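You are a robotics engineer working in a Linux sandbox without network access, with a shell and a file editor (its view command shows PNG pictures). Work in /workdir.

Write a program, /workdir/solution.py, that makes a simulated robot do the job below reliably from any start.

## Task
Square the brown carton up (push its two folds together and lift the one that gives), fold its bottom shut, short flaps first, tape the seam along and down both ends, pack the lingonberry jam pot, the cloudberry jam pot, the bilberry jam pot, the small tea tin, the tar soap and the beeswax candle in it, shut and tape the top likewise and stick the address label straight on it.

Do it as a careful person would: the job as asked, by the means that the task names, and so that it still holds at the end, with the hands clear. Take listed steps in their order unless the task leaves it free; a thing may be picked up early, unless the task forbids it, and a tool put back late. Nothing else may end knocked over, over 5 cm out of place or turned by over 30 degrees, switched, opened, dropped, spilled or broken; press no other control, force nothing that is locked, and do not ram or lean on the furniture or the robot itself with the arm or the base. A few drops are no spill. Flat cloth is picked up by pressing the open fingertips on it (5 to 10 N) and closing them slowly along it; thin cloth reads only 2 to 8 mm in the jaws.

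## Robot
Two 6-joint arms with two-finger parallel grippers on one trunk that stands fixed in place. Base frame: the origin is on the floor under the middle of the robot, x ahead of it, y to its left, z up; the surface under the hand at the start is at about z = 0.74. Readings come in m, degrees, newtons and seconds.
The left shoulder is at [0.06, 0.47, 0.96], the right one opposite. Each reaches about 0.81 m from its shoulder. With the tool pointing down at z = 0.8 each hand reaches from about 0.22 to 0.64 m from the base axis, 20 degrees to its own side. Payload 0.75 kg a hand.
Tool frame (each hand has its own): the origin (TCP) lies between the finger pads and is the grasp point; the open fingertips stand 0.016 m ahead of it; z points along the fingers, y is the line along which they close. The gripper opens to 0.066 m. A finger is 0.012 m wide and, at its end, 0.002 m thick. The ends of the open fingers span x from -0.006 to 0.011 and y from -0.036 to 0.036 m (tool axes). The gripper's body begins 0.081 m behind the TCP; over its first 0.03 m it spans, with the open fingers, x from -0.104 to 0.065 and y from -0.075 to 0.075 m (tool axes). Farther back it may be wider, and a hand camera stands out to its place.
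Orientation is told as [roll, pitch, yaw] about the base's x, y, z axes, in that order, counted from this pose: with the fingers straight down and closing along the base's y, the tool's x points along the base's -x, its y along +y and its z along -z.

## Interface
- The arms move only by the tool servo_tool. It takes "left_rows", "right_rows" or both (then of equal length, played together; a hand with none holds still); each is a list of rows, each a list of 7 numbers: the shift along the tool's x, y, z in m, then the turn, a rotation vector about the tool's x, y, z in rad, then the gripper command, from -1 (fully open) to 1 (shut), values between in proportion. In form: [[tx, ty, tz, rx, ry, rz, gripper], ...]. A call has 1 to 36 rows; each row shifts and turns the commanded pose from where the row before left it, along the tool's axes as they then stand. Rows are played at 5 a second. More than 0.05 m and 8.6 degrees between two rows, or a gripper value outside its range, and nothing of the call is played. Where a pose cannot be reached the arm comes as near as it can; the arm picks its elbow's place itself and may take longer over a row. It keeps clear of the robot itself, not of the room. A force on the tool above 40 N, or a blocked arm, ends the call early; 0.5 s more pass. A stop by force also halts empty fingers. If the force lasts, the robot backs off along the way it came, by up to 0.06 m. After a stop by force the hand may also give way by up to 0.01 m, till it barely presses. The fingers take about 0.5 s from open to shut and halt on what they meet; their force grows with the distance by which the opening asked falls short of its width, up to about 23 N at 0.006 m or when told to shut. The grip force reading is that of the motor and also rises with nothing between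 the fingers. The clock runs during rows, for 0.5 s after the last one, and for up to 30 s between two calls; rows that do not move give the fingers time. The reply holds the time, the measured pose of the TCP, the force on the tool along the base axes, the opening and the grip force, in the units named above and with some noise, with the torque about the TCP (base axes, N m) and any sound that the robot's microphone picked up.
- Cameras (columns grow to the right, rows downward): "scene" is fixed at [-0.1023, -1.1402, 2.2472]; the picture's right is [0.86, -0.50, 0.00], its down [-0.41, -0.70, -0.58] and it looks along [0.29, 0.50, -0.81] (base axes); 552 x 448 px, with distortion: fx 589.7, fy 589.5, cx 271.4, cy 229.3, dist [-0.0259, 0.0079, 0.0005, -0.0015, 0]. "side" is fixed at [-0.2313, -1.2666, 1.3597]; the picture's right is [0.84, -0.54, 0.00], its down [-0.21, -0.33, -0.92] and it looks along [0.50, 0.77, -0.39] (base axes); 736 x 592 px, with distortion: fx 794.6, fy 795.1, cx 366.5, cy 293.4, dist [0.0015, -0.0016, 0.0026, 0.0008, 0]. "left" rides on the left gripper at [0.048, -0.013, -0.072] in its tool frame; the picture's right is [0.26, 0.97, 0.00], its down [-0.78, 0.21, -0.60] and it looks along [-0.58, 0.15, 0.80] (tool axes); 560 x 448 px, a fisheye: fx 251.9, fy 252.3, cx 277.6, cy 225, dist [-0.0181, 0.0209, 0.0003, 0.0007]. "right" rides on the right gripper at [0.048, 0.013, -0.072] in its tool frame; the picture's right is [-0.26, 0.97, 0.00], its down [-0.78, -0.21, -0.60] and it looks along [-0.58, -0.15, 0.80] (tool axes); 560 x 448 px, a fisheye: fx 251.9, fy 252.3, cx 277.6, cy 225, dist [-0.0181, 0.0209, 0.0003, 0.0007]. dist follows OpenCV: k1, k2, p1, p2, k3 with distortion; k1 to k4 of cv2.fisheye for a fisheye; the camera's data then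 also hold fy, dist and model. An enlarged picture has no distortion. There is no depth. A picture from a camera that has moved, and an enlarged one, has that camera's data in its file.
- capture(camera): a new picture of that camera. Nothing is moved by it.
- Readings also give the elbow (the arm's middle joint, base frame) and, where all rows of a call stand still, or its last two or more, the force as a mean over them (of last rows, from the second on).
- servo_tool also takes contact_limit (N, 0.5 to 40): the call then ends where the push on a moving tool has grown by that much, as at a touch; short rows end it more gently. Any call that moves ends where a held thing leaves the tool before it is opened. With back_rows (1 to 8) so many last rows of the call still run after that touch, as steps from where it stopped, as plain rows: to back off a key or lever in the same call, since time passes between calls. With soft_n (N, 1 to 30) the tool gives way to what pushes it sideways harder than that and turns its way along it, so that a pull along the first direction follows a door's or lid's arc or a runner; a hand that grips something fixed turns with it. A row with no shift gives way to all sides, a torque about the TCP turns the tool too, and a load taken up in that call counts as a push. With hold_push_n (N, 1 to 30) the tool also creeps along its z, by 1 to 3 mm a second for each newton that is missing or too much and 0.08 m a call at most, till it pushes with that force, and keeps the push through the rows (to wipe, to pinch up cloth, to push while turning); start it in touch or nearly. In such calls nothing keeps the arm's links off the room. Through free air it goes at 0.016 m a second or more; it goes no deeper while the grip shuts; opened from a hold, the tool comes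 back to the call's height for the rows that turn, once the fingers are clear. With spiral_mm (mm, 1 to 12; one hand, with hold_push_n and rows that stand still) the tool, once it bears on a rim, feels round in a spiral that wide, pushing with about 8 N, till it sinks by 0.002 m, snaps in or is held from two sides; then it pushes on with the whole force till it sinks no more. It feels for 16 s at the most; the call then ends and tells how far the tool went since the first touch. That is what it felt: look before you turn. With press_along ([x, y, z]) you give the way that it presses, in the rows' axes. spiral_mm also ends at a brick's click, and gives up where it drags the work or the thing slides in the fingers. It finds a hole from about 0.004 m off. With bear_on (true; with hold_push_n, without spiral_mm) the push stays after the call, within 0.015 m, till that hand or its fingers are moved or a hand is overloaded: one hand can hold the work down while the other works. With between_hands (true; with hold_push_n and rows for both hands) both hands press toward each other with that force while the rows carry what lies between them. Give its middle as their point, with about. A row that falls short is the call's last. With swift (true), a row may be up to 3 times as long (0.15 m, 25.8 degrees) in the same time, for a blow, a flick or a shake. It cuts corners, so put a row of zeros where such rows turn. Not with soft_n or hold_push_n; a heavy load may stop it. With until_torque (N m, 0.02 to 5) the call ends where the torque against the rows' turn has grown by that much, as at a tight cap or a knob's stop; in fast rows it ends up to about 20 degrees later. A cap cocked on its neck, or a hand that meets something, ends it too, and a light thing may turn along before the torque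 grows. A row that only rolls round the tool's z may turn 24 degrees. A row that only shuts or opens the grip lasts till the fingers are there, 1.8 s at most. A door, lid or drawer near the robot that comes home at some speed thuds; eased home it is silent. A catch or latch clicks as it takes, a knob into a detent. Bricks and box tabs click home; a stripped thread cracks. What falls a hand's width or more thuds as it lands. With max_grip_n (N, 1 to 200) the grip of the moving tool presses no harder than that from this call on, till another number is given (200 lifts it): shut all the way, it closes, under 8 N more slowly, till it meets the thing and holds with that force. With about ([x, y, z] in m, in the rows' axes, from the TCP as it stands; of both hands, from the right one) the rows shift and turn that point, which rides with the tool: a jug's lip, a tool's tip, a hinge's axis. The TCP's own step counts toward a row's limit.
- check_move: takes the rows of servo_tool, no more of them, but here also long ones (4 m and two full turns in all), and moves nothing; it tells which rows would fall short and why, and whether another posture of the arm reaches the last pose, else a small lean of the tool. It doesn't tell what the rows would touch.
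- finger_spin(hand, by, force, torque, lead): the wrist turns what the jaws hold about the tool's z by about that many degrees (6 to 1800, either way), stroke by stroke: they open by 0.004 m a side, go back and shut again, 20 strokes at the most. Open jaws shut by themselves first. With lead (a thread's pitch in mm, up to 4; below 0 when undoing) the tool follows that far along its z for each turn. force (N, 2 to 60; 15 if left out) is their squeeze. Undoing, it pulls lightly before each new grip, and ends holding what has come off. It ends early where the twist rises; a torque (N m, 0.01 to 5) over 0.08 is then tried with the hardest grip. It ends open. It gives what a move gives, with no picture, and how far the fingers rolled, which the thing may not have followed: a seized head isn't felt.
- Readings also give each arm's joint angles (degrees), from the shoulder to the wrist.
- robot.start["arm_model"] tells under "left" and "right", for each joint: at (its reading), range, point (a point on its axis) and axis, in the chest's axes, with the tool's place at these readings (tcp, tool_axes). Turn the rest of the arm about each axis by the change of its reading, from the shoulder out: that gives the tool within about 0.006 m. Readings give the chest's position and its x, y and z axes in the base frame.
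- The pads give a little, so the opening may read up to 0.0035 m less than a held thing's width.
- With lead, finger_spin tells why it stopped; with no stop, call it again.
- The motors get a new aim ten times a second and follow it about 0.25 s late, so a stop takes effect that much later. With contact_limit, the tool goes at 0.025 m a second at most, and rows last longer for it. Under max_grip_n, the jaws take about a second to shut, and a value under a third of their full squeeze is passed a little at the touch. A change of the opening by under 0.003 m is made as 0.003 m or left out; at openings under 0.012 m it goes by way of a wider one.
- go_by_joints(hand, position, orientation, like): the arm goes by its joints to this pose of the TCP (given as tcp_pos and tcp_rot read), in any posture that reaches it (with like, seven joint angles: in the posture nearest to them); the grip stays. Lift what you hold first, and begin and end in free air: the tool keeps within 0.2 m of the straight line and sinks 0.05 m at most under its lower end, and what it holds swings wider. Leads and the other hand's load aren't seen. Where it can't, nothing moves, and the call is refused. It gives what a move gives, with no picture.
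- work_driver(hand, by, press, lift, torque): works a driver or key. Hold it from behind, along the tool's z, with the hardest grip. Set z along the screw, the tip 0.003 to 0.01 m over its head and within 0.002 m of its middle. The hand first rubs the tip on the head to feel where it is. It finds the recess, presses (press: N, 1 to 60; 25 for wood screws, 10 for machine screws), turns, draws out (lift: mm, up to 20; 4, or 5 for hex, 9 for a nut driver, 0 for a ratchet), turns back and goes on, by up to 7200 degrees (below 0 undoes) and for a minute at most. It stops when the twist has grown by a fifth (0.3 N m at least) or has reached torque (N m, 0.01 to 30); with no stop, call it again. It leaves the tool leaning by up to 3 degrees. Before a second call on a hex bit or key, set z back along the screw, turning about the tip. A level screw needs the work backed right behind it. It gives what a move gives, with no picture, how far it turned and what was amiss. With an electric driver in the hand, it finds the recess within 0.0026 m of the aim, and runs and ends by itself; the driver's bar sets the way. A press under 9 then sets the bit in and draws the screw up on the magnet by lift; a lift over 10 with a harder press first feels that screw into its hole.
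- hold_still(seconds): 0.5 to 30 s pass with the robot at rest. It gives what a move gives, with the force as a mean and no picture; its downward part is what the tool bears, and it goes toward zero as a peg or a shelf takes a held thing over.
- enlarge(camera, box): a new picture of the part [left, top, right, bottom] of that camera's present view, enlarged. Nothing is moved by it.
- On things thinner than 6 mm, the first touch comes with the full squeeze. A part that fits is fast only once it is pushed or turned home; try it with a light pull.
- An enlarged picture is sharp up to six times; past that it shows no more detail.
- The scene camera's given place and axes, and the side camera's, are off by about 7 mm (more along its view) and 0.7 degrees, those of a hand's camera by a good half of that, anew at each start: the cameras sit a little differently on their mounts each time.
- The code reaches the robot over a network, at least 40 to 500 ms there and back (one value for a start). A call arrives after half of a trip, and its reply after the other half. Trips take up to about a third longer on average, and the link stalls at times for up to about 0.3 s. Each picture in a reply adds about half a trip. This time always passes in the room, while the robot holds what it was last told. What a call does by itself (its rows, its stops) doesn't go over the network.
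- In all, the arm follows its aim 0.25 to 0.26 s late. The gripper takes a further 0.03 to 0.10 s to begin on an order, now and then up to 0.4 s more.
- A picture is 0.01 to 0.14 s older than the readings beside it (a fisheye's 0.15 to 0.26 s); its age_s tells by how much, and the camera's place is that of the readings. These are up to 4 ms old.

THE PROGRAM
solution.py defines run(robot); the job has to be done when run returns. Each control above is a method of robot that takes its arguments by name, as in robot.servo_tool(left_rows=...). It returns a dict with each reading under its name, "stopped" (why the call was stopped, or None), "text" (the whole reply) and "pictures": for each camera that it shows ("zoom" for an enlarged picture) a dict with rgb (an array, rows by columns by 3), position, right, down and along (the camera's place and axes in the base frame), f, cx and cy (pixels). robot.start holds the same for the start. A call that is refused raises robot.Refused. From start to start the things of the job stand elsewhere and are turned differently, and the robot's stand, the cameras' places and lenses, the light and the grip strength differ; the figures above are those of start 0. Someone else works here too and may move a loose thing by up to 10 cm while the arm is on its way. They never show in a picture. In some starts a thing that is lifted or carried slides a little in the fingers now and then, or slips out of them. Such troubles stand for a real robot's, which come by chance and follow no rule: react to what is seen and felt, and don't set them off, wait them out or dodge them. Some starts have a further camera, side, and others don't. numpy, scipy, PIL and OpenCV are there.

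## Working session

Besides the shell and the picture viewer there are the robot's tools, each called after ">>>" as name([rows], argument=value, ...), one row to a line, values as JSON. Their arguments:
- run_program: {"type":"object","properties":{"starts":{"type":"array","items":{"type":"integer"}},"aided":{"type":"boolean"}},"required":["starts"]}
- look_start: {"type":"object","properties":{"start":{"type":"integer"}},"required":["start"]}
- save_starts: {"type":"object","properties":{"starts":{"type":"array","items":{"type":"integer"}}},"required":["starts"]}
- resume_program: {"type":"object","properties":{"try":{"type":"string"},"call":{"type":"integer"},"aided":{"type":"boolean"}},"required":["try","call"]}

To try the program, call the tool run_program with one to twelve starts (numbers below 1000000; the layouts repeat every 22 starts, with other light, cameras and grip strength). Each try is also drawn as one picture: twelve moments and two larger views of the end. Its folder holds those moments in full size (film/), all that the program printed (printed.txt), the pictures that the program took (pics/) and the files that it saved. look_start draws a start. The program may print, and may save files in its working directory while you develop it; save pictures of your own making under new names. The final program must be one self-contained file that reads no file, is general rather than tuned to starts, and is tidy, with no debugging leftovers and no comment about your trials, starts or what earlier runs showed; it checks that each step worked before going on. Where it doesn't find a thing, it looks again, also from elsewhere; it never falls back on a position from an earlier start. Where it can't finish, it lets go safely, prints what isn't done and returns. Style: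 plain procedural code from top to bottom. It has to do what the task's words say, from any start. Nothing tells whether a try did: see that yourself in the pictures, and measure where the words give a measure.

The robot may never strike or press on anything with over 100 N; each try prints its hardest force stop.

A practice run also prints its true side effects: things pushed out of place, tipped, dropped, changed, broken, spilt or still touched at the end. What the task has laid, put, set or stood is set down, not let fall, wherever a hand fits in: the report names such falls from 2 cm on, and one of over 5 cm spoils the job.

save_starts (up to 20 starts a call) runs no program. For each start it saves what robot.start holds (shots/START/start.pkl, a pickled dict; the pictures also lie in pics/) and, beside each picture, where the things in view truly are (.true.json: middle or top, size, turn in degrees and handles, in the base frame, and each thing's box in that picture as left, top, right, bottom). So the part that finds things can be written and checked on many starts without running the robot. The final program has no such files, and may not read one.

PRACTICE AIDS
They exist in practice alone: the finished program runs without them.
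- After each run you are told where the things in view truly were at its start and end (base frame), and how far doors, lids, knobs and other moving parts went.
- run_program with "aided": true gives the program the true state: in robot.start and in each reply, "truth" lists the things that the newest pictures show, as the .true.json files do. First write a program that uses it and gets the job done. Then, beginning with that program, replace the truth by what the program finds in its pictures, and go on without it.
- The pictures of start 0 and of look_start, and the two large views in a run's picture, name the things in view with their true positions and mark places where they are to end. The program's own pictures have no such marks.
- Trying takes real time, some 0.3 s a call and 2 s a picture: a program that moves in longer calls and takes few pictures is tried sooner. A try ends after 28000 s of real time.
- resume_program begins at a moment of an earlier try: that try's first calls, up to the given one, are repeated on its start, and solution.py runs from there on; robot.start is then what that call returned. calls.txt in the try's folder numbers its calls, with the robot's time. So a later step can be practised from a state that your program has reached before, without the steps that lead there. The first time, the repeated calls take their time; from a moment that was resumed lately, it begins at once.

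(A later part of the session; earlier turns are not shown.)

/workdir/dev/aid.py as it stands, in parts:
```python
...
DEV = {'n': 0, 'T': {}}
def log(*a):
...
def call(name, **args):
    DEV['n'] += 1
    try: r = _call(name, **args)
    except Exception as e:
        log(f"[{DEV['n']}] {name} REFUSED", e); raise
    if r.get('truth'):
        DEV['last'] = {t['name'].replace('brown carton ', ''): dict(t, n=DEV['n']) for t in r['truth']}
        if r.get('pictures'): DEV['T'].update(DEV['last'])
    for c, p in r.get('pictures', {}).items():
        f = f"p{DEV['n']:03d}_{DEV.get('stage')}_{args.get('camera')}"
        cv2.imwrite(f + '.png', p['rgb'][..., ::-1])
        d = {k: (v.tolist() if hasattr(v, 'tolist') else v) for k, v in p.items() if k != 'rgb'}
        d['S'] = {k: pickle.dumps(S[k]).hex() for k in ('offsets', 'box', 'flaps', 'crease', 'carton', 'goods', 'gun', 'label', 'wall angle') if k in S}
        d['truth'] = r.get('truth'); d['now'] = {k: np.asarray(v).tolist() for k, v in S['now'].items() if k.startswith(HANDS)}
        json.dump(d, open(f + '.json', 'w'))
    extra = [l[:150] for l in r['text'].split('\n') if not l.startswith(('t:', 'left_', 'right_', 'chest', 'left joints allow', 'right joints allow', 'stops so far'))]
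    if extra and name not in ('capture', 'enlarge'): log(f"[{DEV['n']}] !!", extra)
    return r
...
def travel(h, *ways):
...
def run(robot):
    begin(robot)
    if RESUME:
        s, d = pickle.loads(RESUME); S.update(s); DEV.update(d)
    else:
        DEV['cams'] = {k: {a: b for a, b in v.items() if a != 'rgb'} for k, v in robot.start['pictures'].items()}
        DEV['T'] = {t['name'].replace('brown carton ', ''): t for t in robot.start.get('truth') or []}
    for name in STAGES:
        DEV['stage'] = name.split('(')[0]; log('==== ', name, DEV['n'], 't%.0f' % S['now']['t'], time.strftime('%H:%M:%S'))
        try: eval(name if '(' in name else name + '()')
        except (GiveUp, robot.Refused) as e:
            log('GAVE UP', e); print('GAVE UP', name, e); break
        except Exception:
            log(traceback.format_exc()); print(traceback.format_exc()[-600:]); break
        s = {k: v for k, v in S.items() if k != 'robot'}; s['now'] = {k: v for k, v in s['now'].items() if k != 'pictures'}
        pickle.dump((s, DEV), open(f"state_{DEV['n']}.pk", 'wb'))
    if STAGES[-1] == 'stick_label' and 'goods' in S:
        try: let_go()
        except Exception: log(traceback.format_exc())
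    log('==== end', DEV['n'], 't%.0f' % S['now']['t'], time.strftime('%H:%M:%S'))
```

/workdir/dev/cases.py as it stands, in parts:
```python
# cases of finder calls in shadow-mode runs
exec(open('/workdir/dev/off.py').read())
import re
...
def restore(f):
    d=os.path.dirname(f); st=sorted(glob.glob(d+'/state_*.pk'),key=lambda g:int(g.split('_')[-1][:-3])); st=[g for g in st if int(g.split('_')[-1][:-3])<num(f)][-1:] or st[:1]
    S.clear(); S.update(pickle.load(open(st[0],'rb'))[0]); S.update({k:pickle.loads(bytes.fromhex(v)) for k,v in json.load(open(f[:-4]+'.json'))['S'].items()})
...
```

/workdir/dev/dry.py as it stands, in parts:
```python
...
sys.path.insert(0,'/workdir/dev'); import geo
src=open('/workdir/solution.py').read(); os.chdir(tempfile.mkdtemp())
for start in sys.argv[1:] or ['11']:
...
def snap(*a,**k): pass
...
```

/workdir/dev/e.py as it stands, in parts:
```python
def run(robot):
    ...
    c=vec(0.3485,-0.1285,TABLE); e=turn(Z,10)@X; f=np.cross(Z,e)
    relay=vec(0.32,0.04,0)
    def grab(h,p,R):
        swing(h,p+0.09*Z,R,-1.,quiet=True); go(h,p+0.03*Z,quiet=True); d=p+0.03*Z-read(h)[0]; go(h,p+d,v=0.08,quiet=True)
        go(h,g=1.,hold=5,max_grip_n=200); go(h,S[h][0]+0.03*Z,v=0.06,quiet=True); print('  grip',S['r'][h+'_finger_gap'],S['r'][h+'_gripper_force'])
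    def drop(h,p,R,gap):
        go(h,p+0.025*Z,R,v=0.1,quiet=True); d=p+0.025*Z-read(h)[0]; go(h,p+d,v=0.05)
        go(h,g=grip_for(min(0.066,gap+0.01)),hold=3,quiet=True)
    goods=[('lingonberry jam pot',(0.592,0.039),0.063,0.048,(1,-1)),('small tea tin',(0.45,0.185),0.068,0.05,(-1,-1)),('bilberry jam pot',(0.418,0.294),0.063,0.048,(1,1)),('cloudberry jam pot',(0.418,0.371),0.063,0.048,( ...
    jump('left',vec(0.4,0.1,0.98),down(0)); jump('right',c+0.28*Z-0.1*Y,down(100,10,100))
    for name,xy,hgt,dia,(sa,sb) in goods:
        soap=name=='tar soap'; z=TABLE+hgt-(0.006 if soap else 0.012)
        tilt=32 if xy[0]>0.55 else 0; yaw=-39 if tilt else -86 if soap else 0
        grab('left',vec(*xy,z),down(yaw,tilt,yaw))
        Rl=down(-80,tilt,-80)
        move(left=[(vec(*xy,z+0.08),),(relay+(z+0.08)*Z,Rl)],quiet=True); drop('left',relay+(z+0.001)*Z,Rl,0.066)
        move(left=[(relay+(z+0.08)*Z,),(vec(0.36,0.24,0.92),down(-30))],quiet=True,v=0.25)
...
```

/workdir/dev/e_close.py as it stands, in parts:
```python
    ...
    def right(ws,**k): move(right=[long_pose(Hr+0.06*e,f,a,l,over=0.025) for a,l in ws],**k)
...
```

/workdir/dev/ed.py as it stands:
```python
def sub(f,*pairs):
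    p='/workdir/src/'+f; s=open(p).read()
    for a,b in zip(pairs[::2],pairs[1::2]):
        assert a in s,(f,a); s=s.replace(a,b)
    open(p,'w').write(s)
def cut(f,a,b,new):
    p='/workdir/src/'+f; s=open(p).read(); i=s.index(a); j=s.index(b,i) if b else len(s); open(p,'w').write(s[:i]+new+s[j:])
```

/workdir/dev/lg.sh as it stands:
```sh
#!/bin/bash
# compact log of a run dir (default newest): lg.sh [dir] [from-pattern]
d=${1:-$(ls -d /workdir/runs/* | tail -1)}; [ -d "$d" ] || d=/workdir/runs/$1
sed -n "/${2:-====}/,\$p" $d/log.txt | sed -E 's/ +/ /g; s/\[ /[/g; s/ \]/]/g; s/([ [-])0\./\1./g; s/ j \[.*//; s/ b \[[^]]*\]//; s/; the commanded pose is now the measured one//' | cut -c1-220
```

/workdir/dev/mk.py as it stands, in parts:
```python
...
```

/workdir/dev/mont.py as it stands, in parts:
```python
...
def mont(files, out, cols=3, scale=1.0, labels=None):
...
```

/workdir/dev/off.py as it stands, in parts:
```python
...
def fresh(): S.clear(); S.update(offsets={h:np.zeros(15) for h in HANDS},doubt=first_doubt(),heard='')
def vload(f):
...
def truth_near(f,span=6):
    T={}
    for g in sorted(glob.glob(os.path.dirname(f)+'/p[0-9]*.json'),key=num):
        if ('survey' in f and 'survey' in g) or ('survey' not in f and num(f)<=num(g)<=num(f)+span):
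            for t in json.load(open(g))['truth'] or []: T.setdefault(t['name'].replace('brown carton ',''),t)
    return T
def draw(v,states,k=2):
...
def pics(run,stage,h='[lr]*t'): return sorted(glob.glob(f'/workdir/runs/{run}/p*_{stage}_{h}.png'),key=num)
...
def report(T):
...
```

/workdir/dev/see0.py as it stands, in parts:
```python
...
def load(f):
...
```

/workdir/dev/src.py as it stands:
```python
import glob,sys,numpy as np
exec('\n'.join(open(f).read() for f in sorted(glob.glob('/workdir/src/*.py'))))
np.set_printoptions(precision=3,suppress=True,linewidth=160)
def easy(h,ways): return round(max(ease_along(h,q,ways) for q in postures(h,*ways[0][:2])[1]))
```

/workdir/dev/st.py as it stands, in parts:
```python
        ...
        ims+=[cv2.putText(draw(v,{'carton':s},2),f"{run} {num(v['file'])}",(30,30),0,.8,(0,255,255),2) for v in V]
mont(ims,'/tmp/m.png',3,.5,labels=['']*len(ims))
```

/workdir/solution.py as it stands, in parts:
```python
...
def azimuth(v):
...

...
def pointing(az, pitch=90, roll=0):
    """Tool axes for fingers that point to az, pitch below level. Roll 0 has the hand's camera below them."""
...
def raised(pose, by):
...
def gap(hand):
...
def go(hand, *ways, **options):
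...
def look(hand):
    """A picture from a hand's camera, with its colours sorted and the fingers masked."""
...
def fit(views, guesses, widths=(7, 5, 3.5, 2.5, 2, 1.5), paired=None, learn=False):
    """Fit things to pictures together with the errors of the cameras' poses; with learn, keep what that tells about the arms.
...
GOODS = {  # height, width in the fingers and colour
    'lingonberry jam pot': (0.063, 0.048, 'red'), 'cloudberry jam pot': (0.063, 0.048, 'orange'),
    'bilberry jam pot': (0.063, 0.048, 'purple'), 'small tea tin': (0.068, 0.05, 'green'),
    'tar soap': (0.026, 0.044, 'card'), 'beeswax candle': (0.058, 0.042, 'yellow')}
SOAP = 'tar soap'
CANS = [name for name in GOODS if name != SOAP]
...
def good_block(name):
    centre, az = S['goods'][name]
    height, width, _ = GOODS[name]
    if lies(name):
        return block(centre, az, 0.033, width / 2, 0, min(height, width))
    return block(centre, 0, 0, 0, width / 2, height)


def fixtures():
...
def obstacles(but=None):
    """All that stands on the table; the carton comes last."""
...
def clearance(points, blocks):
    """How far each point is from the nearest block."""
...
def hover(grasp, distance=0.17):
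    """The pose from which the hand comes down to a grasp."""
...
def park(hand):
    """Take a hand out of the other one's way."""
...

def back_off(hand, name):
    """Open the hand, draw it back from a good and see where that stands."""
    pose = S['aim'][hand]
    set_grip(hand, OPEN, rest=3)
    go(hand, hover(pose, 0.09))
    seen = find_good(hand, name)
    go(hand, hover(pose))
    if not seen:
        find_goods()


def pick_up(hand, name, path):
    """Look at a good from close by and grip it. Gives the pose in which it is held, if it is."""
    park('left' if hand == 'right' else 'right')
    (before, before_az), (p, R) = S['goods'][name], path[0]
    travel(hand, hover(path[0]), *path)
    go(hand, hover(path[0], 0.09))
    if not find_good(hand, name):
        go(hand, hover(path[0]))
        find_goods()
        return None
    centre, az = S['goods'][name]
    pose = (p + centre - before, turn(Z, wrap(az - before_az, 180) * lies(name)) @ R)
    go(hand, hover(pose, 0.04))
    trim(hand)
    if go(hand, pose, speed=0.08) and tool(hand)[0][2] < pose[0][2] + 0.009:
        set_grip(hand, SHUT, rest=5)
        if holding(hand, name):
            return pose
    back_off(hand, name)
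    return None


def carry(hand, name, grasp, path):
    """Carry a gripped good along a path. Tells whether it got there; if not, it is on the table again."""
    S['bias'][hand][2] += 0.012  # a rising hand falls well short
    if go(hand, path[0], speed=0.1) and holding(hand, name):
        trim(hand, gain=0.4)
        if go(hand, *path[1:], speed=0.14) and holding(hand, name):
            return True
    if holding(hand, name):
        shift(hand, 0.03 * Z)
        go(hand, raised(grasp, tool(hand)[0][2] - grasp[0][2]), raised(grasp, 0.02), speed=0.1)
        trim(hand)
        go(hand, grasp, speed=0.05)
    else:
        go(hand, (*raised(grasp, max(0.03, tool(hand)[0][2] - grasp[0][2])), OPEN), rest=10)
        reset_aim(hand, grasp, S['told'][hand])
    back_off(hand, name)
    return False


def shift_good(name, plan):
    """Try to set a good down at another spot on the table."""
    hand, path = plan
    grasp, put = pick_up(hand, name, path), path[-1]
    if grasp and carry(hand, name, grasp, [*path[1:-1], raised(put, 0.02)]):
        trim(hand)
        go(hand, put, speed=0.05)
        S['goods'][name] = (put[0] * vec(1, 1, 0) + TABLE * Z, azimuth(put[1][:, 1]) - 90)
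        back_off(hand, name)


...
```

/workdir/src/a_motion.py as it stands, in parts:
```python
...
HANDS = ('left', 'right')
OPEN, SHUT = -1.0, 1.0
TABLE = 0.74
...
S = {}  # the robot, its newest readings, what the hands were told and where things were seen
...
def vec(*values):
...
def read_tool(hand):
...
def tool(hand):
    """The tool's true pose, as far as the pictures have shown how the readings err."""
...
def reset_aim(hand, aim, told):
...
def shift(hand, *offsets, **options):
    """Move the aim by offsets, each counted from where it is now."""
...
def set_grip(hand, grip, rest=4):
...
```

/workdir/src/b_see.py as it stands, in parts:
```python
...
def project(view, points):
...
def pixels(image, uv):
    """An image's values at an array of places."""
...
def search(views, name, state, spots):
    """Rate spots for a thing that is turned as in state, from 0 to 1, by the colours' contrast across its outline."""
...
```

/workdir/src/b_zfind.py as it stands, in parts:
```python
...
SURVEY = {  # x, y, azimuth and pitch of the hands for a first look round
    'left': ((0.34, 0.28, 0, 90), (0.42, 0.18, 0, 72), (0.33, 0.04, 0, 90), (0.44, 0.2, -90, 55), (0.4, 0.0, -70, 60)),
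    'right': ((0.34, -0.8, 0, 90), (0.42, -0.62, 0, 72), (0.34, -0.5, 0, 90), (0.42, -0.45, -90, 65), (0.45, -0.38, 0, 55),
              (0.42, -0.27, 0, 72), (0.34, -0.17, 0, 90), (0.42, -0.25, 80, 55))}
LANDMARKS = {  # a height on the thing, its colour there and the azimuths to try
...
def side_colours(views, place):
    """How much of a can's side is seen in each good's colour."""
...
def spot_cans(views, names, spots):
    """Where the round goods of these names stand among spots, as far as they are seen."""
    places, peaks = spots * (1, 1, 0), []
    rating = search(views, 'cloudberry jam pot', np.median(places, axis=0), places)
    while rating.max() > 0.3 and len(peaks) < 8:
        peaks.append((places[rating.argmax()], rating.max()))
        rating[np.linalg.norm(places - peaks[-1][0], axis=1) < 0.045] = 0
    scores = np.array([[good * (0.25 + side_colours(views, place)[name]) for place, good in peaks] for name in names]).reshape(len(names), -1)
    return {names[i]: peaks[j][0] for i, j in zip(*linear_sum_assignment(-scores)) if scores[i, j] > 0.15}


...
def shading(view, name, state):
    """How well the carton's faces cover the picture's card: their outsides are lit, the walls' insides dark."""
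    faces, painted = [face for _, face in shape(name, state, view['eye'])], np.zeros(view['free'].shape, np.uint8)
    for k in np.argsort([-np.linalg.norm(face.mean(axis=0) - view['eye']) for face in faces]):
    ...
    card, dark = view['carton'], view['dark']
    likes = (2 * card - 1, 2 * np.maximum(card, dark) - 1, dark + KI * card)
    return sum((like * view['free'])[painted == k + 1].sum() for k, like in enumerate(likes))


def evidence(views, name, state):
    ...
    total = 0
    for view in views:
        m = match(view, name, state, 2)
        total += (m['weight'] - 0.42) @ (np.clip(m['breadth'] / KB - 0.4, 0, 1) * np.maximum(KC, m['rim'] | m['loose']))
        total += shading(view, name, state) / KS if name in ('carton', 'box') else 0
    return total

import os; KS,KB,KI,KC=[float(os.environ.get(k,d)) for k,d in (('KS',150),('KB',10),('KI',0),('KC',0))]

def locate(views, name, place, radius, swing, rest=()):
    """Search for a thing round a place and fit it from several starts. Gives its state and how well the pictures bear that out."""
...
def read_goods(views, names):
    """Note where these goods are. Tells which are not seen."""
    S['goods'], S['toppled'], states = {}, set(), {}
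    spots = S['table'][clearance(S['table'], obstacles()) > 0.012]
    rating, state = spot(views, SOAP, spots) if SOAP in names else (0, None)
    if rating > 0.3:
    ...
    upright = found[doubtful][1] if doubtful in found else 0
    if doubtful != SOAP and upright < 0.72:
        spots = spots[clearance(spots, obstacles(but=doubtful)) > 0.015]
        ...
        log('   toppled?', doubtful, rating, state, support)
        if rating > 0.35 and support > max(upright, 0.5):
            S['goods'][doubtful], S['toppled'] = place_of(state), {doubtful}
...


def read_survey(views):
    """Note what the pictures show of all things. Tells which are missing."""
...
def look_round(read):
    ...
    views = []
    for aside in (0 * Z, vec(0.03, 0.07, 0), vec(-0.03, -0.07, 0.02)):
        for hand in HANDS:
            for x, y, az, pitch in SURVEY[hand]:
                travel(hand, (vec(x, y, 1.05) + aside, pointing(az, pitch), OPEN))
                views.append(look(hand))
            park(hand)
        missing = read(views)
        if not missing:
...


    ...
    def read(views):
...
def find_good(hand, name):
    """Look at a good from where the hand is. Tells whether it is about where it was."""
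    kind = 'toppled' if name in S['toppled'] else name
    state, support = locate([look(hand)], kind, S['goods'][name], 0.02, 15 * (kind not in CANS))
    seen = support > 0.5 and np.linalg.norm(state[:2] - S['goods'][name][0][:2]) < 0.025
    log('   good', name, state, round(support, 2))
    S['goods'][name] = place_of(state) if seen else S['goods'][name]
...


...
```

```bash
cd /workdir; cat > /tmp/s5.py <<'E'
exec(open('/workdir/dev/off.py').read())
fresh(); fs=pics('089_start5','survey'); V=[vload(f) for f in fs]; T=truth_near(fs[0])
print({k:(t['centre'],t['yaw']) for k,t in T.items() if k in GOODS})
m=read_survey(V); print(m, report(T))
print(S['table'].min(axis=0),S['table'].max(axis=0))
p=vec(*T['bilberry jam pot']['centre'][:2],TABLE)
print('dist to table spots',np.linalg.norm(S['table']-p,axis=1).min(),'clear',clearance(p[None],obstacles(but='bilberry jam pot')))
print(search(V,'cloudberry jam pot',p*(1,1,0),(p*(1,1,0))[None]), side_colours(V,p))
ims=[draw(v,{'bilberry jam pot':vec(*p[:2],0)},1) for v in V if pixels(v['free'],project(v,p[None]))[0]>0.5]
mont(ims[:6],'/tmp/m.png',3,1)
E
python3 /tmp/s5.py
```

```text
{'lingonberry jam pot': ([0.462, -0.162, 0.771], -124.0), 'cloudberry jam pot': ([0.561, -0.165, 0.771], -90.0), 'bilberry jam pot': ([0.244, -0.092, 0.771], -14.0), 'small tea tin': ([0.365, -0.082, 0.774], -54.0), 'tar soap': ([0.44, -0.055, 0.753], 93.0), 'beeswax candle': ([0.272, -0.015, 0.769], -156.0)}
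   supports {'tar so': 0.99, 'lingon': 0.9, 'cloudb': 0.86, 'small ': 0.96, 'beeswa': 0.79}
   toppled? bilberry jam pot 0.36763301741617815 [ 0.253  0.035 10.847] 0.5286129955768921
[] cart -2,+2,-0.2 | ling -2,+1 | clou -4,+1 | bilb +15,+127 | smal -2,+1 | tar  -1,+0,+0.6 | bees -0,-0 | labe -2,-0,+0.1 | gun -0,+4,+0.8
[ 0.245 -1.015  0.74 ] [0.89  0.215 0.74 ]
dist to table spots 0.0022360679774796957 clear [0.061]
[0.438] {'lingonberry jam pot': np.float64(0.0007118828182984596), 'cloudberry jam pot': np.float64(0.0024882425340651756), 'bilberry jam pot': np.float64(0.12540821112513548), 'small tea tin': np.float64(0.0), 'tar soap': np.float64(0.0709365674174109), 'beeswax candle': np.float64(0.06877489481615834)}
```

View /tmp/m.png

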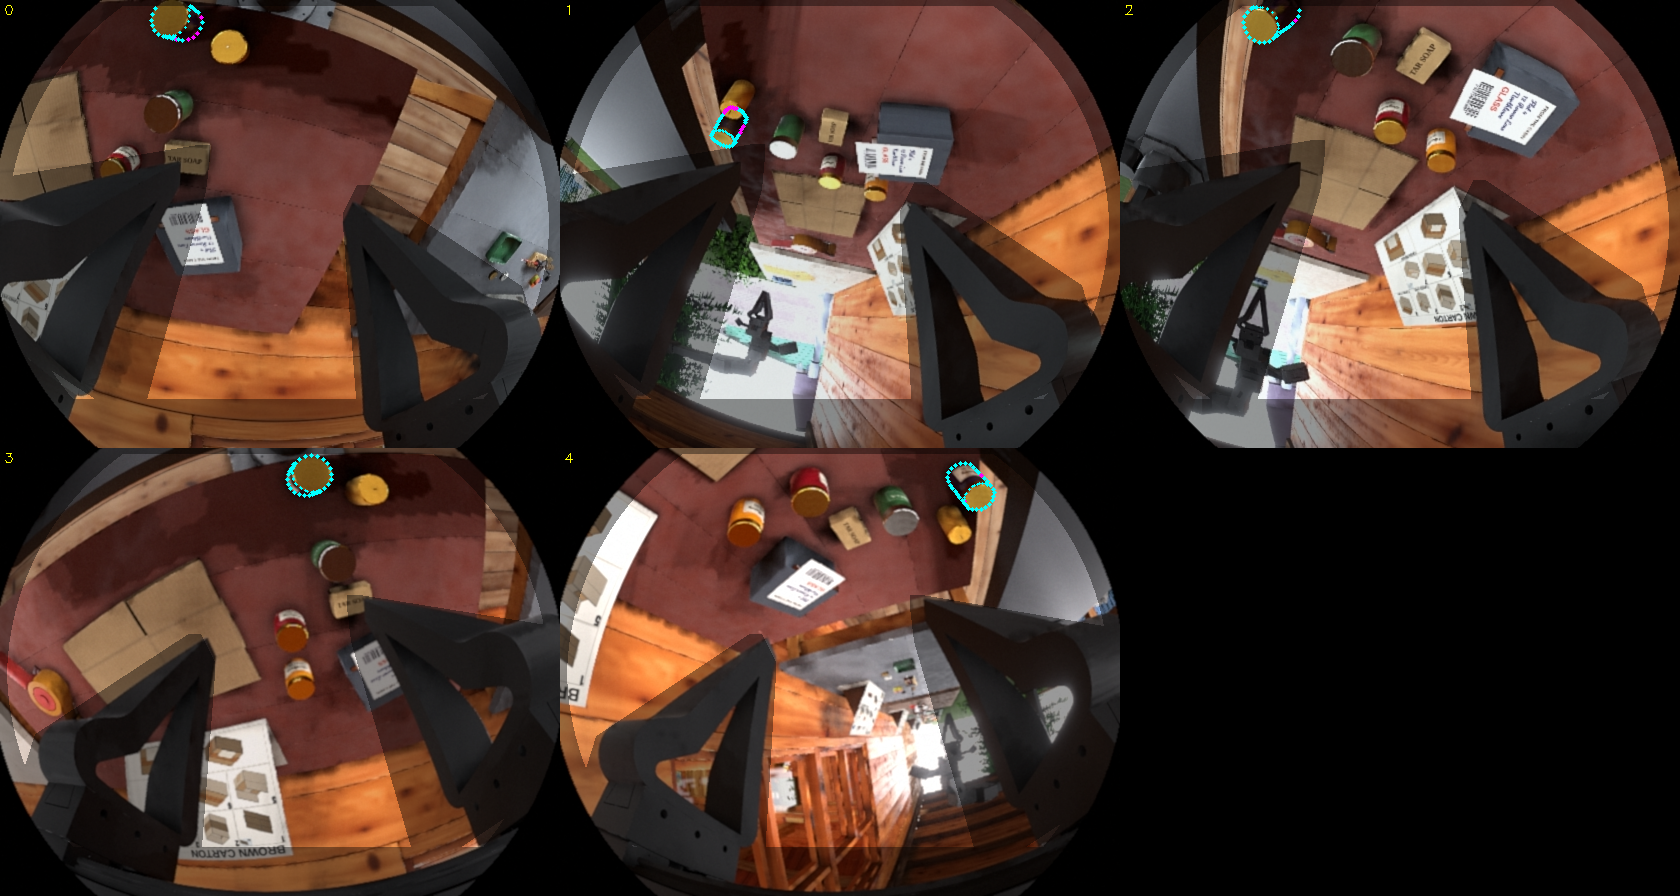

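```bash
cd /workdir; dev/lg.sh 089_start14 'good smal' | awk '/good small/{c++} c>=1' | head -42 | cut -c1-170; ls runs/089_start14/p4[1-7]*_right.png | tr '\n' ' '
```

```text
 good small tea tin [.584 .006 .] .76
 ERR find_good smal +5,+2 cpu 0
[417] t886 pick_up:1063 r p [.573 -.003 .819] e [-3 -2 -12] [-1 1 0] F [-18 -16 2] gap 66
 LOW EASE -9 right pick_up:1065
[418] !! ['right hand out of reach, approached as far as the arm can: row 2 (row 2: joint 2 at its end (1 is at the shoulder); short by .007 m and .0 degrees)']
[418] t888 pick_up:1065 r p [.58 .002 .799] e [0 0 0] [0 0 0] F [-18 -15 5] gap 66
 LOW EASE -6 right back_off:1043
[419] t889 back_off:1043 r p [.582 .004 .799] e [2 1 0] [0 -1 0] F [4 3 2] gap 66
 LOW EASE -6 right back_off:1044
[420] t891 back_off:1044 r p [.563 -.014 .867] e [-1 0 -19] [-1 0 0] F [18 17 -2] gap 66
 good small tea tin [.581 .005 .] .78
 ERR find_good smal +2,+1 cpu 0
[422] t894 back_off:1046 r p [.547 -.028 .94] e [-2 0 -23] [-1 1 0] F [7 6 -4] gap 66
[423] t895 T pick_up:1055 r p [.548 -.053 .922] e [-1 -1 -26] [-2 2 0] F [15 10 -4] gap 66
[424] t897 pick_up:1056 r p [.56 -.029 .861] e [-4 -4 -13] [-1 1 0] F [-11 -8 3] gap 66
 good small tea tin [.582 .005 .] .77
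 ERR find_good smal +3,+1 cpu 0
[426] t899 pick_up:1063 r p [.569 -.012 .813] e [-5 -4 -14] [-1 1 0] F [-12 -8 4] gap 66
[427] t901 pick_up:1065 r p [.584 .003 .79] e [2 -2 -1] [0 0 0] F [-10 -6 4] gap 66
[428] t903 pick_up:1066 r p [.583 .005 .79] e [1 -1 -1] [0 0 0] F [-8 -5 3] gap 46
[429] !! ['stopped in row 4 (right hand): the held thing left the tool']
[429] t906 carry:1076 r p [.581 .005 .827] e [0 0 0] [0 0 0] F [0 1 0] gap 0
[430] t909 carry:1086 r p [.581 .004 .822] e [-1 -1 -5] [0 0 0] F [11 8 -2] gap 66
[431] t911 back_off:1043 r p [.582 .006 .796] e [0 1 5] [0 0 0] F [-9 -7 4] gap 66
[432] t913 back_off:1044 r p [.565 -.026 .863] e [0 -1 -11] [0 1 0] F [12 8 -6] gap 66
 good small tea tin [.58 -.001 .] .31
 ERR find_good smal +13,+26 TILT 89 cpu 0
[434] t915 back_off:1046 r p [.549 -.051 .94] e [0 1 -8] [0 0 0] F [13 8 -2] gap 66
[435] t916 T look_round:782 l p [.34 .281 1.049] e [0 1 -1] [0 0 0] F [2 0 5] gap 66
[437] t918 T look_round:782 l p [.416 .183 1.042] e [-4 3 -8] [1 2 0] F [-7 7 -2] gap 66
[439] t921 T look_round:782 l p [.33 .041 1.042] e [0 1 -8] [1 0 0] F [-9 14 -7] gap 66
[441] t925 T look_round:782 l p [.441 .2 1.036] e [1 0 -14] [1 2 0] F [13 -5 2] gap 66
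[443] t927 T look_round:782 l p [.396 .002 1.039] e [-4 2 -11] [1 1 -1] F [-8 10 -4] gap 66
[445] t930 T park:1033 l p [.363 .318 1.053] e [3 -2 -7] [0 1 0] F [9 -4 3] gap 66
[446] t932 T look_round:782 r p [.343 -.802 1.037] e [3 -2 -13] [1 1 0] F [7 -9 2] gap 66
[448] t935 T look_round:782 r p [.421 -.621 1.041] e [1 -1 -9] [1 2 0] F [9 -5 4] gap 66
[450] t937 T look_round:782 r p [.343 -.5 1.045] e [3 0 -5] [0 1 0] F [8 -1 3] gap 66
[452] t940 T look_round:782 r p [.417 -.451 1.044] e [-3 -1 -6] [0 1 0] F [-9 -3 -5] gap 66
[454] t943 T look_round:782 r p [.45 -.38 1.042] e [0 0 -8] [0 2 0] F [9 4 2] gap 66
[456] t946 T look_round:782 r p [.418 -.272 1.042] e [-2 -2 -8] [-1 1 0] F [-7 -5 -4] gap 66
[458] t948 T look_round:782 r p [.339 -.172 1.043] e [-1 -2 -7] [-1 0 0] F [-8 -7 -5] gap 66
[460] t951 T look_round:782 r p [.42 -.25 1.039] e [0 0 -11] [-1 2 0] F [10 3 3] gap 66
runs/089_start14/p413_pack_right.png runs/089_start14/p416_pack_right.png runs/089_start14/p421_pack_right.png runs/089_start14/p425_pack_right.png runs/089_start14/p433_pack_right.png runs/089_start14/p447_pack_right.png runs/089_start14/p449_pack_right.png runs/089_start14/p451_pack_right.png runs/089_start14/p453_pack_right.png runs/089_start14/p455_pack_right.png runs/089_start14/p457_pack_right.png runs/089_start14/p459_pack_right.png runs/089_start14/p461_pack_right.png runs/089_start14/p465_pack_right.png runs/089_start14/p479_pack_right.png 
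```

```bash
cd /workdir; grep -n "good small" runs/089_start14/log.txt | tail -7; cat > /tmp/s5.py <<'E'
exec(open('/workdir/dev/cases.py').read())
ims=[]
for n in (433,465,479):
    f,=glob.glob(f'/workdir/runs/089_start14/p{n}_*right.png'); restore(f); v=vload(f)
    ims.append(draw(v,{'toppled':vec(.569,-.021,62)},1))
    if n==465: print(locate([v],'toppled',(vec(.569,-.021,TABLE),62),0.02,15))
mont(ims,'/tmp/m.png',3,1)
E
python3 /tmp/s5.py
```

```text
508:   good small tea tin [0.582 0.005 0.   ] 0.77
518:   good small tea tin [ 0.58  -0.001  0.   ] 0.31
541:   good small tea tin [ 0.583  0.005 62.601] 0.49
564:   good small tea tin [ 0.582  0.005 63.08 ] 0.51
587:   good small tea tin [ 0.583  0.007 63.863] 0.46
610:   good small tea tin [ 0.582  0.004 62.991] 0.48
633:   good small tea tin [ 0.583  0.008 65.946] 0.49
(array([ 0.583,  0.005, 59.912]), np.float64(0.45731971428534374))
```

View /tmp/m.png

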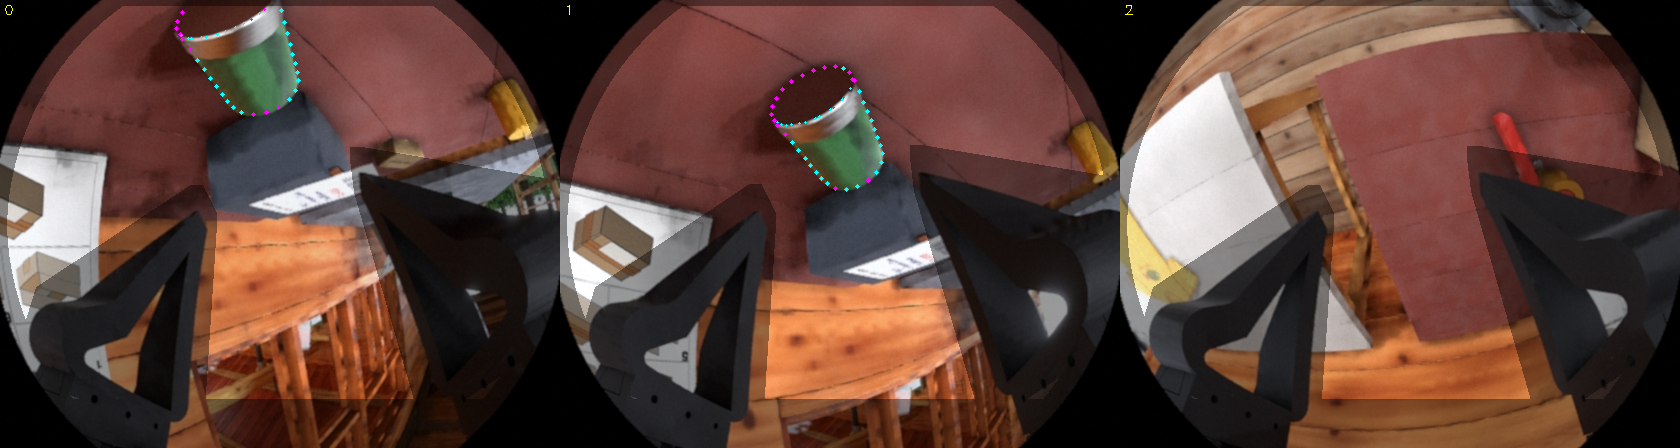

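```bash
cd /workdir; cat dev/exp.py | head -5; cat > dev/exp.py <<'E'

def sync():
    S['now']=S['robot'].start
    for h in HANDS: reset_aim(h,tool(h),read_tool(h))
def slip_test():
    sync(); S['grip']['right']=SHUT; shift('right',0.046*Z,speed=0.1)
    for k in range(2):
        snap(vec(.58,0,.78),0.25,('scene',)); log(DEV['last'].get('small tea tin')); call('hold_still',seconds=0.5)
    set_grip('right',OPEN); snap(vec(.58,0,.78),0.25,('scene',)); log(DEV['last'].get('small tea tin'))
E
ls runs/089_start14/*.pk; grep -n "^4[23][0-9]" runs/089_start14/calls.txt | head -12 | cut -c1-150; python3 dev/mk.py 'slip_test' 089_start14 336
```

```text
runs/089_start14/state_155.pk
runs/089_start14/state_169.pk
runs/089_start14/state_218.pk
runs/089_start14/state_28.pk
runs/089_start14/state_311.pk
runs/089_start14/state_336.pk
runs/089_start14/state_81.pk
420:420 891.0 s servo_tool
421:421 891.4 s capture
422:422 893.5 s servo_tool
423:423 895.1 s go_by_joints
424:424 896.8 s servo_tool
425:425 897.2 s capture
426:426 899.1 s servo_tool
427:427 900.8 s servo_tool
428:428 903.0 s servo_tool
429:429 905.8 s servo_tool
430:430 908.8 s servo_tool
431:431 910.7 s servo_tool
/workdir/runs/089_start14/state_336.pk
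```

>>> resume_program(try="089_start14", call=428, aided=true)

```text
start 14: the program ran to its end; ended at 912 s after 7 calls; force stops 0; side effects: none; picture: runs/090_start14/film.png
truly, at the start (base frame, m): brown carton middle [0.492, -0.179, 0.742], turned -90.0 degrees; lingonberry jam pot middle [0.463, 0.011, 0.771], turned -120.0 degrees; brown carton inside top [0.45, -0.179, 0.818], turned -90.0 degrees; cloudberry jam pot middle [0.335, 0.017, 0.771], turned -67.0 degrees; bilberry jam pot middle [0.496, 0.105, 0.771], turned -87.0 degrees; small tea tin middle [0.567, -0.004, 0.774], turned 1.0 degrees; tar soap middle [0.554, 0.266, 0.753], turned -61.0 degrees; beeswax candle middle [0.388, 0.128, 0.769], turned 46.0 degrees; address label middle [0.616, 0.113, 0.815], turned -100.0 degrees; brown carton back bottom flap middle [0.405, -0.328, 0.751], turned to 0.0 degrees (shut 90.0, open 0.0); brown carton front bottom flap middle [0.406, -0.178, 0.742], turned to 0.0 degrees (shut 90.0, open 0.0); brown carton left bottom flap middle [0.41, -0.148, 0.748], turned to 0.0 degrees (shut 90.0, open 0.0); brown carton back wall middle [0.491, -0.329, 0.751], turned to 178.0 degrees (shut 90.0, open 0.0); brown carton right bottom flap middle [0.409, -0.359, 0.744], turned to -0.0 degrees (shut 90.0, open 0.0); brown carton left wall middle [0.493, -0.149, 0.748], turned to 2.0 degrees (shut 90.0, open 0.0); brown carton right wall middle [0.491, -0.359, 0.744], turned to 2.0 degrees (shut 90.0, open 0.0)
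truly, at the end (base frame, m): brown carton middle [0.372, -0.169, 0.79], turned -2.0 degrees; lingonberry jam pot middle [0.437, -0.283, 0.779], turned -104.0 degrees; brown carton inside top [0.37, -0.246, 0.748], turned -2.0 degrees; cloudberry jam pot middle [0.302, -0.273, 0.779], turned -11.0 degrees; bilberry jam pot middle [0.435, -0.219, 0.779], turned -29.0 degrees; small tea tin middle [0.595, 0.028, 0.774], turned -20.0 degrees; tar soap middle [0.554, 0.266, 0.753], turned -61.0 degrees; beeswax candle middle [0.39, 0.205, 0.769], turned 30.0 degrees; address label middle [0.616, 0.113, 0.815], turned -100.0 degrees; label feeder middle [0.642, 0.108, 0.777], turned -100.0 degrees; brown carton right wall middle [0.48, -0.249, 0.79], turned to 87.4 degrees (shut 90.0, open 0.0); brown carton front top flap middle [0.372, -0.169, 0.876], turned to -0.2 degrees (shut 90.0, open 0.0); brown carton right top flap middle [0.48, -0.249, 0.872], turned to -0.1 degrees (shut 90.0, open 0.0); brown carton right bottom flap middle [0.442, -0.25, 0.745], turned to 89.7 degrees (shut 90.0, open 0.0); brown carton front bottom flap middle [0.371, -0.208, 0.742], turned to 90.0 degrees (shut 90.0, open 0.0); brown carton back bottom flap middle [0.376, -0.285, 0.742], turned to 90.0 degrees (shut 90.0, open 0.0)
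truly, parts that move: brown carton back bottom flap turns from 90 (shut) to 0 (open) degrees: 0 at the start, -5.4 to 90.3 on the way, 90 at the end; brown carton front bottom flap turns from 90 (shut) to 0 (open) degrees: 0 at the start, -0.7 to 90.3 on the way, 90 at the end; brown carton left bottom flap turns from 90 (shut) to 0 (open) degrees: 0 at the start, 0 to 107.1 on the way, 89.7 at the end; brown carton back wall turns from 90 (shut) to 0 (open) degrees: 178 at the start, 45 to 178 on the way, 92.6 at the end; brown carton right bottom flap turns from 90 (shut) to 0 (open) degrees: -0 at the start, -0 to 109.1 on the way, 89.7 at the end; brown carton left wall turns from 90 (shut) to 0 (open) degrees: 2 at the start, 2 to 100 on the way, 87.4 at the end; brown carton right wall turns from 90 (shut) to 0 (open) degrees: 2 at the start, 2 to 135 on the way, 87.4 at the end; brown carton right top flap turns from 90 (shut) to 0 (open) degrees: -0 at the start, -0.1 to -0 on the way, -0.1 at the end
```

```bash
cd /workdir; cut -c1-260 runs/090_start14/log.txt | grep -v "@"; python3 dev/mont.py /tmp/m.png 3 0.6 runs/090_start14/p*.png
```

```text
====  slip_test 336 t712 04:29:21
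[337] t905 slip_test:2276 r p [0.58  0.004 0.816] e [ -3  -1 -20] [-1  1  0] b [0 0 0] F [16 11 -6] gap 47 j [ 38  59  50  30  32 -37]
{'name': 'small tea tin', 'centre': [0.58, 0.005, 0.787], 'size': [0.05, 0.05, 0.068], 'yaw': -5.0, 'tilt': 25, 'foot_top_z': [0.742, 0.832], 'n': 338}
{'name': 'small tea tin', 'centre': [0.58, 0.005, 0.788], 'size': [0.05, 0.05, 0.068], 'yaw': -5.0, 'tilt': 25, 'foot_top_z': [0.743, 0.833], 'n': 340}
[342] t911 slip_test:2279 r p [0.58  0.003 0.817] e [ -2  -1 -18] [-1  1  0] b [0 0 0] F [ 7  6 -6] gap 66 j [ 38  59  50  30  32 -37]
{'name': 'small tea tin', 'centre': [0.595, 0.028, 0.774], 'size': [0.05, 0.05, 0.068], 'yaw': -20.0, 'tilt': 0, 'foot_top_z': [0.74, 0.808], 'n': 343}
==== end 343 t911 04:29:31
```

```bash
cd /workdir; cat > /tmp/e.py <<'E'
exec(open('/workdir/dev/ed.py').read())
sub('b_zfind.py',
"\nimport os; KS,KB,KI,KC=[float(os.environ.get(k,d)) for k,d in (('KS',150),('KB',10),('KI',0),('KC',0))]\n","\n",
"dark + KI * card)","dark)",
"(np.clip(m['breadth'] / KB - 0.4, 0, 1) * np.maximum(KC, m['rim'] | m['loose']))","(np.clip(m['breadth'] / 10 - 0.4, 0, 1) * (m['rim'] | m['loose']))",
"shading(view, name, state) / KS","shading(view, name, state) / 150",
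"(0.33, 0.04, 0, 90)","(0.3, 0.04, 0, 90)","(0.34, -0.17, 0, 90)","(0.3, -0.17, 0, 90)",
"if scores[i, j] > 0.15}","if scores[i, j] > 0.11}",
"""    S['goods'], S['toppled'], states = {}, set(), {}
    spots = S['table'][clearance(S['table'], obstacles()) > 0.012]
""","""    may_lie, S['goods'], S['toppled'], states = 'pop place' in S, {}, set(), {}
    spots = np.r_[S['table'], S['table'][S['table'][:, 0] < S['table'][:, 0].min() + 0.012] - 0.015 * X]
    spots = spots[clearance(spots, obstacles()) > 0.012]
""",
"if doubtful != SOAP and upright < 0.72:","if may_lie and doubtful != SOAP and upright < 0.72:",
"if rating > 0.35 and support > max(upright, 0.5):","if rating > 0.45 and support > max(upright, 0.6):",
"""        for hand in HANDS:
            for x, y, az, pitch in SURVEY[hand]:
                travel(hand, (vec(x, y, 1.05) + aside, pointing(az, pitch), OPEN))
                views.append(look(hand))
            park(hand)
""","""        for hand, other in (HANDS, HANDS[::-1]):
            park(other)
            for x, y, az, pitch in SURVEY[hand]:
                travel(hand, (vec(x, y, 1.05) + aside, pointing(az, pitch), OPEN))
                views.append(look(hand))
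        park('right')
""",
"""    kind = 'toppled' if name in S['toppled'] else name
    state, support = locate([look(hand)], kind, S['goods'][name], 0.02, 15 * (kind not in CANS))
    seen = support > 0.5 and np.linalg.norm(state[:2] - S['goods'][name][0][:2]) < 0.025
""","""    centre, az = S['goods'][name]
    if name in S['toppled']:  # its shiny end mirrors the table, so a search would slip along it
        state, support = fit([look(hand)], {'toppled': vec(*centre[:2], az)}, (3, 2, 1.5))['toppled']
    else:
        state, support = locate([look(hand)], name, (centre, az), 0.02, 15 * (name == SOAP))
    seen = support > 0.5 and np.linalg.norm(state[:2] - centre[:2]) < 0.025
""")
sub('c_goods.py',
'''def back_off(hand, name):
    """Open the hand, draw it back from a good and see where that stands."""
    pose = S['aim'][hand]
    set_grip(hand, OPEN, rest=3)
''','''def back_off(hand, name, pose):
    """Open the hand, draw it back from a grasp and see where the good stands."""
    set_grip(hand, OPEN, rest=4)
''',
"""            return pose
    back_off(hand, name)""","""            return pose
    back_off(hand, name, pose)""",
"""    else:
        go(hand, (*raised(grasp, max(0.03, tool(hand)[0][2] - grasp[0][2])), OPEN), rest=10)
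        reset_aim(hand, grasp, S['told'][hand])
    back_off(hand, name)
""","""    else:
        set_grip(hand, OPEN, rest=8)
        go(hand, raised(S['aim'][hand], 0.04), raised(hover(grasp, 0.09), max(0, tool(hand)[0][2] - grasp[0][2] - 0.04)))
    back_off(hand, name, grasp)
""",
"""azimuth(put[1][:, 1]) - 90)
        back_off(hand, name)""","""azimuth(put[1][:, 1]) - 90)
        back_off(hand, name, put)""")
E
python3 /tmp/e.py; cat > dev/mk.py <<'E'
# mk.py 'stage;stage' [run call] : builds solution.py = src/*.py + dev/aid.py + dev/x.py ; mk.py final : src only, dev calls stripped
import sys,glob,os,re,pickle,json
src='\n\n'.join(open(f).read() for f in sorted(glob.glob('/workdir/src/*.py')))
if sys.argv[1]!='final':
    res=None
    if len(sys.argv)>2:
        d,=glob.glob(f'/workdir/runs/{sys.argv[2] if chr(95) in sys.argv[2] else sys.argv[2]+chr(42)}'); n=int(sys.argv[3])
        k=max(k for k in (int(f.split('_')[-1][:-3]) for f in glob.glob(d+'/state_*.pk')) if k<=n); s,dev=pickle.load(open(f'{d}/state_{k}.pk','rb'))
        if k<n:
            P=[(int(os.path.basename(f).split('_')[0][1:]),f) for f in glob.glob(d+'/p[0-9]*.json')]; P=sorted(p for p in P if k<p[0]<=n+int(os.environ.get('AHEAD',0)))
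            if P: s.update({a:pickle.loads(bytes.fromhex(b)) for a,b in json.load(open(P[-1][1]))['S'].items()})
            dev['n']=n; dev['sync']=True
        res=pickle.dumps((s,dev)); print(d,k,n)
    src+=open('/workdir/dev/aid.py').read()+'\n'+open('/workdir/dev/x.py').read()+open('/workdir/dev/exp.py').read()+f"\nSTAGES={sys.argv[1].split(';')!r}\nRESUME={res!r}\nPEEK={os.environ.get('PEEK','')!r}\n"
else:
    src=re.sub(r'(?m)^ *(log|peek\w*)\(.*\)\n','',src)
open(os.environ.get('OUT','/workdir/solution.py'),'w').write(src)
E
python3 - <<'E'
p='/workdir/dev/aid.py'; s=open(p).read()
s=s.replace("S.update(s); DEV.update(d)\n","S.update(s); DEV.update(d)\n        if DEV.pop('sync',0):\n            S['now']=robot.start\n            for h in HANDS: reset_aim(h,tool(h),read_tool(h)); S['grip'][h]=OPEN if gap(h)>0.06 else SHUT\n")
s=s.replace("'label', 'wall angle')","'label', 'wall angle', 'toppled', 'gun in hand', 'cant', 'doubt')")
open(p,'w').write(s)
E
echo > dev/exp.py
cat > dev/sv.py <<'E'
# offline survey of runs
exec(open('/workdir/dev/off.py').read())
log=lambda *a:None
for run in sys.argv[1:]:
    fresh(); fs=pics(run,'survey')[:13]; V=[vload(f) for f in fs]; T=truth_near(fs[0]); print(run,read_survey(V),report(T),flush=True)
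E
python3 dev/sv.py 089_start5 089_start9; PEEK=roller,label python3 dev/mk.py "find_goods;pack;shut_top;tape_seam;stick_label" 089_start14 434
```

```text
089_start5 [] cart -2,+2,-0.2 | ling -2,+2 | clou -4,+1 | bilb +0,-0 | smal -2,+1 | tar  -1,+0,+0.6 | bees -0,-0 | labe -2,-0,+0.0 | gun -0,+5,+0.8
089_start9 [] cart -2,+1,+0.0 | ling -0,+1 | clou +0,+2 | bilb +1,+1 | smal +2,+3 | tar  +0,+2,-0.2 | bees +1,+2 | labe +1,-1,-0.0 | gun -2,+3,-0.1
/workdir/runs/089_start14 336 434
```

>>> resume_program(try="089_start14", call=434, aided=true)

```text
start 14: the program ran to its end; ended at 1588 s after 336 calls; force stops 0; side effects: none; picture: runs/091_start14/film.png
truly, at the start (base frame, m): brown carton middle [0.492, -0.179, 0.742], turned -90.0 degrees; lingonberry jam pot middle [0.463, 0.011, 0.771], turned -120.0 degrees; brown carton inside top [0.45, -0.179, 0.818], turned -90.0 degrees; cloudberry jam pot middle [0.335, 0.017, 0.771], turned -67.0 degrees; bilberry jam pot middle [0.496, 0.105, 0.771], turned -87.0 degrees; small tea tin middle [0.567, -0.004, 0.774], turned 1.0 degrees; tar soap middle [0.554, 0.266, 0.753], turned -61.0 degrees; beeswax candle middle [0.388, 0.128, 0.769], turned 46.0 degrees; address label middle [0.616, 0.113, 0.815], turned -100.0 degrees; brown carton back bottom flap middle [0.405, -0.328, 0.751], turned to 0.0 degrees (shut 90.0, open 0.0); brown carton front bottom flap middle [0.406, -0.178, 0.742], turned to 0.0 degrees (shut 90.0, open 0.0); brown carton left bottom flap middle [0.41, -0.148, 0.748], turned to 0.0 degrees (shut 90.0, open 0.0); brown carton back wall middle [0.491, -0.329, 0.751], turned to 178.0 degrees (shut 90.0, open 0.0); brown carton right bottom flap middle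 [0.409, -0.359, 0.744], turned to -0.0 degrees (shut 90.0, open 0.0); brown carton left wall middle [0.493, -0.149, 0.748], turned to 2.0 degrees (shut 90.0, open 0.0); brown carton right wall middle [0.491, -0.359, 0.744], turned to 2.0 degrees (shut 90.0, open 0.0)
truly, at the end (base frame, m): brown carton middle [0.396, -0.042, 0.79], turned -7.0 degrees; beeswax candle middle [0.386, -0.157, 0.772], turned -115.0 degrees; address label middle [0.39, -0.122, 0.84], turned -97.0 degrees; red tape gun middle [0.522, -0.594, 0.769], turned 17.0 degrees; brown carton back top flap middle [0.388, -0.157, 0.838], turned to 90.3 degrees (shut 90.0, open 0.0); brown carton back wall middle [0.383, -0.195, 0.79], turned to 92.5 degrees (shut 90.0, open 0.0); brown carton right top flap middle [0.458, -0.129, 0.834], turned to 90.0 degrees (shut 90.0, open 0.0); brown carton left top flap middle [0.322, -0.109, 0.834], turned to 90.0 degrees (shut 90.0, open 0.0); brown carton back bottom flap middle [0.388, -0.157, 0.742], turned to 90.0 degrees (shut 90.0, open 0.0); brown carton front top flap middle [0.391, -0.08, 0.838], turned to 90.2 degrees (shut 90.0, open 0.0)
truly, parts that move: brown carton back bottom flap turns from 90 (shut) to 0 (open) degrees: 0 at the start, 0 to 90 on the way, 90 at the end; brown carton front bottom flap turns from 90 (shut) to 0 (open) degrees: 0 at the start, 0 to 90 on the way, 90 at the end; brown carton left bottom flap turns from 90 (shut) to 0 (open) degrees: 0 at the start, 0 to 89.7 on the way, 89.7 at the end; brown carton back wall turns from 90 (shut) to 0 (open) degrees: 178 at the start, 92.5 to 178 on the way, 92.5 at the end; brown carton right bottom flap turns from 90 (shut) to 0 (open) degrees: -0 at the start,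 -0 to 89.7 on the way, 89.7 at the end; brown carton left wall turns from 90 (shut) to 0 (open) degrees: 2 at the start, 2 to 87.5 on the way, 87.5 at the end; brown carton right wall turns from 90 (shut) to 0 (open) degrees: 2 at the start, 2 to 87.5 on the way, 87.5 at the end; brown carton right top flap turns from 90 (shut) to 0 (open) degrees: -0.1 at the start, -0.1 to 105.7 on the way, 90 at the end
```

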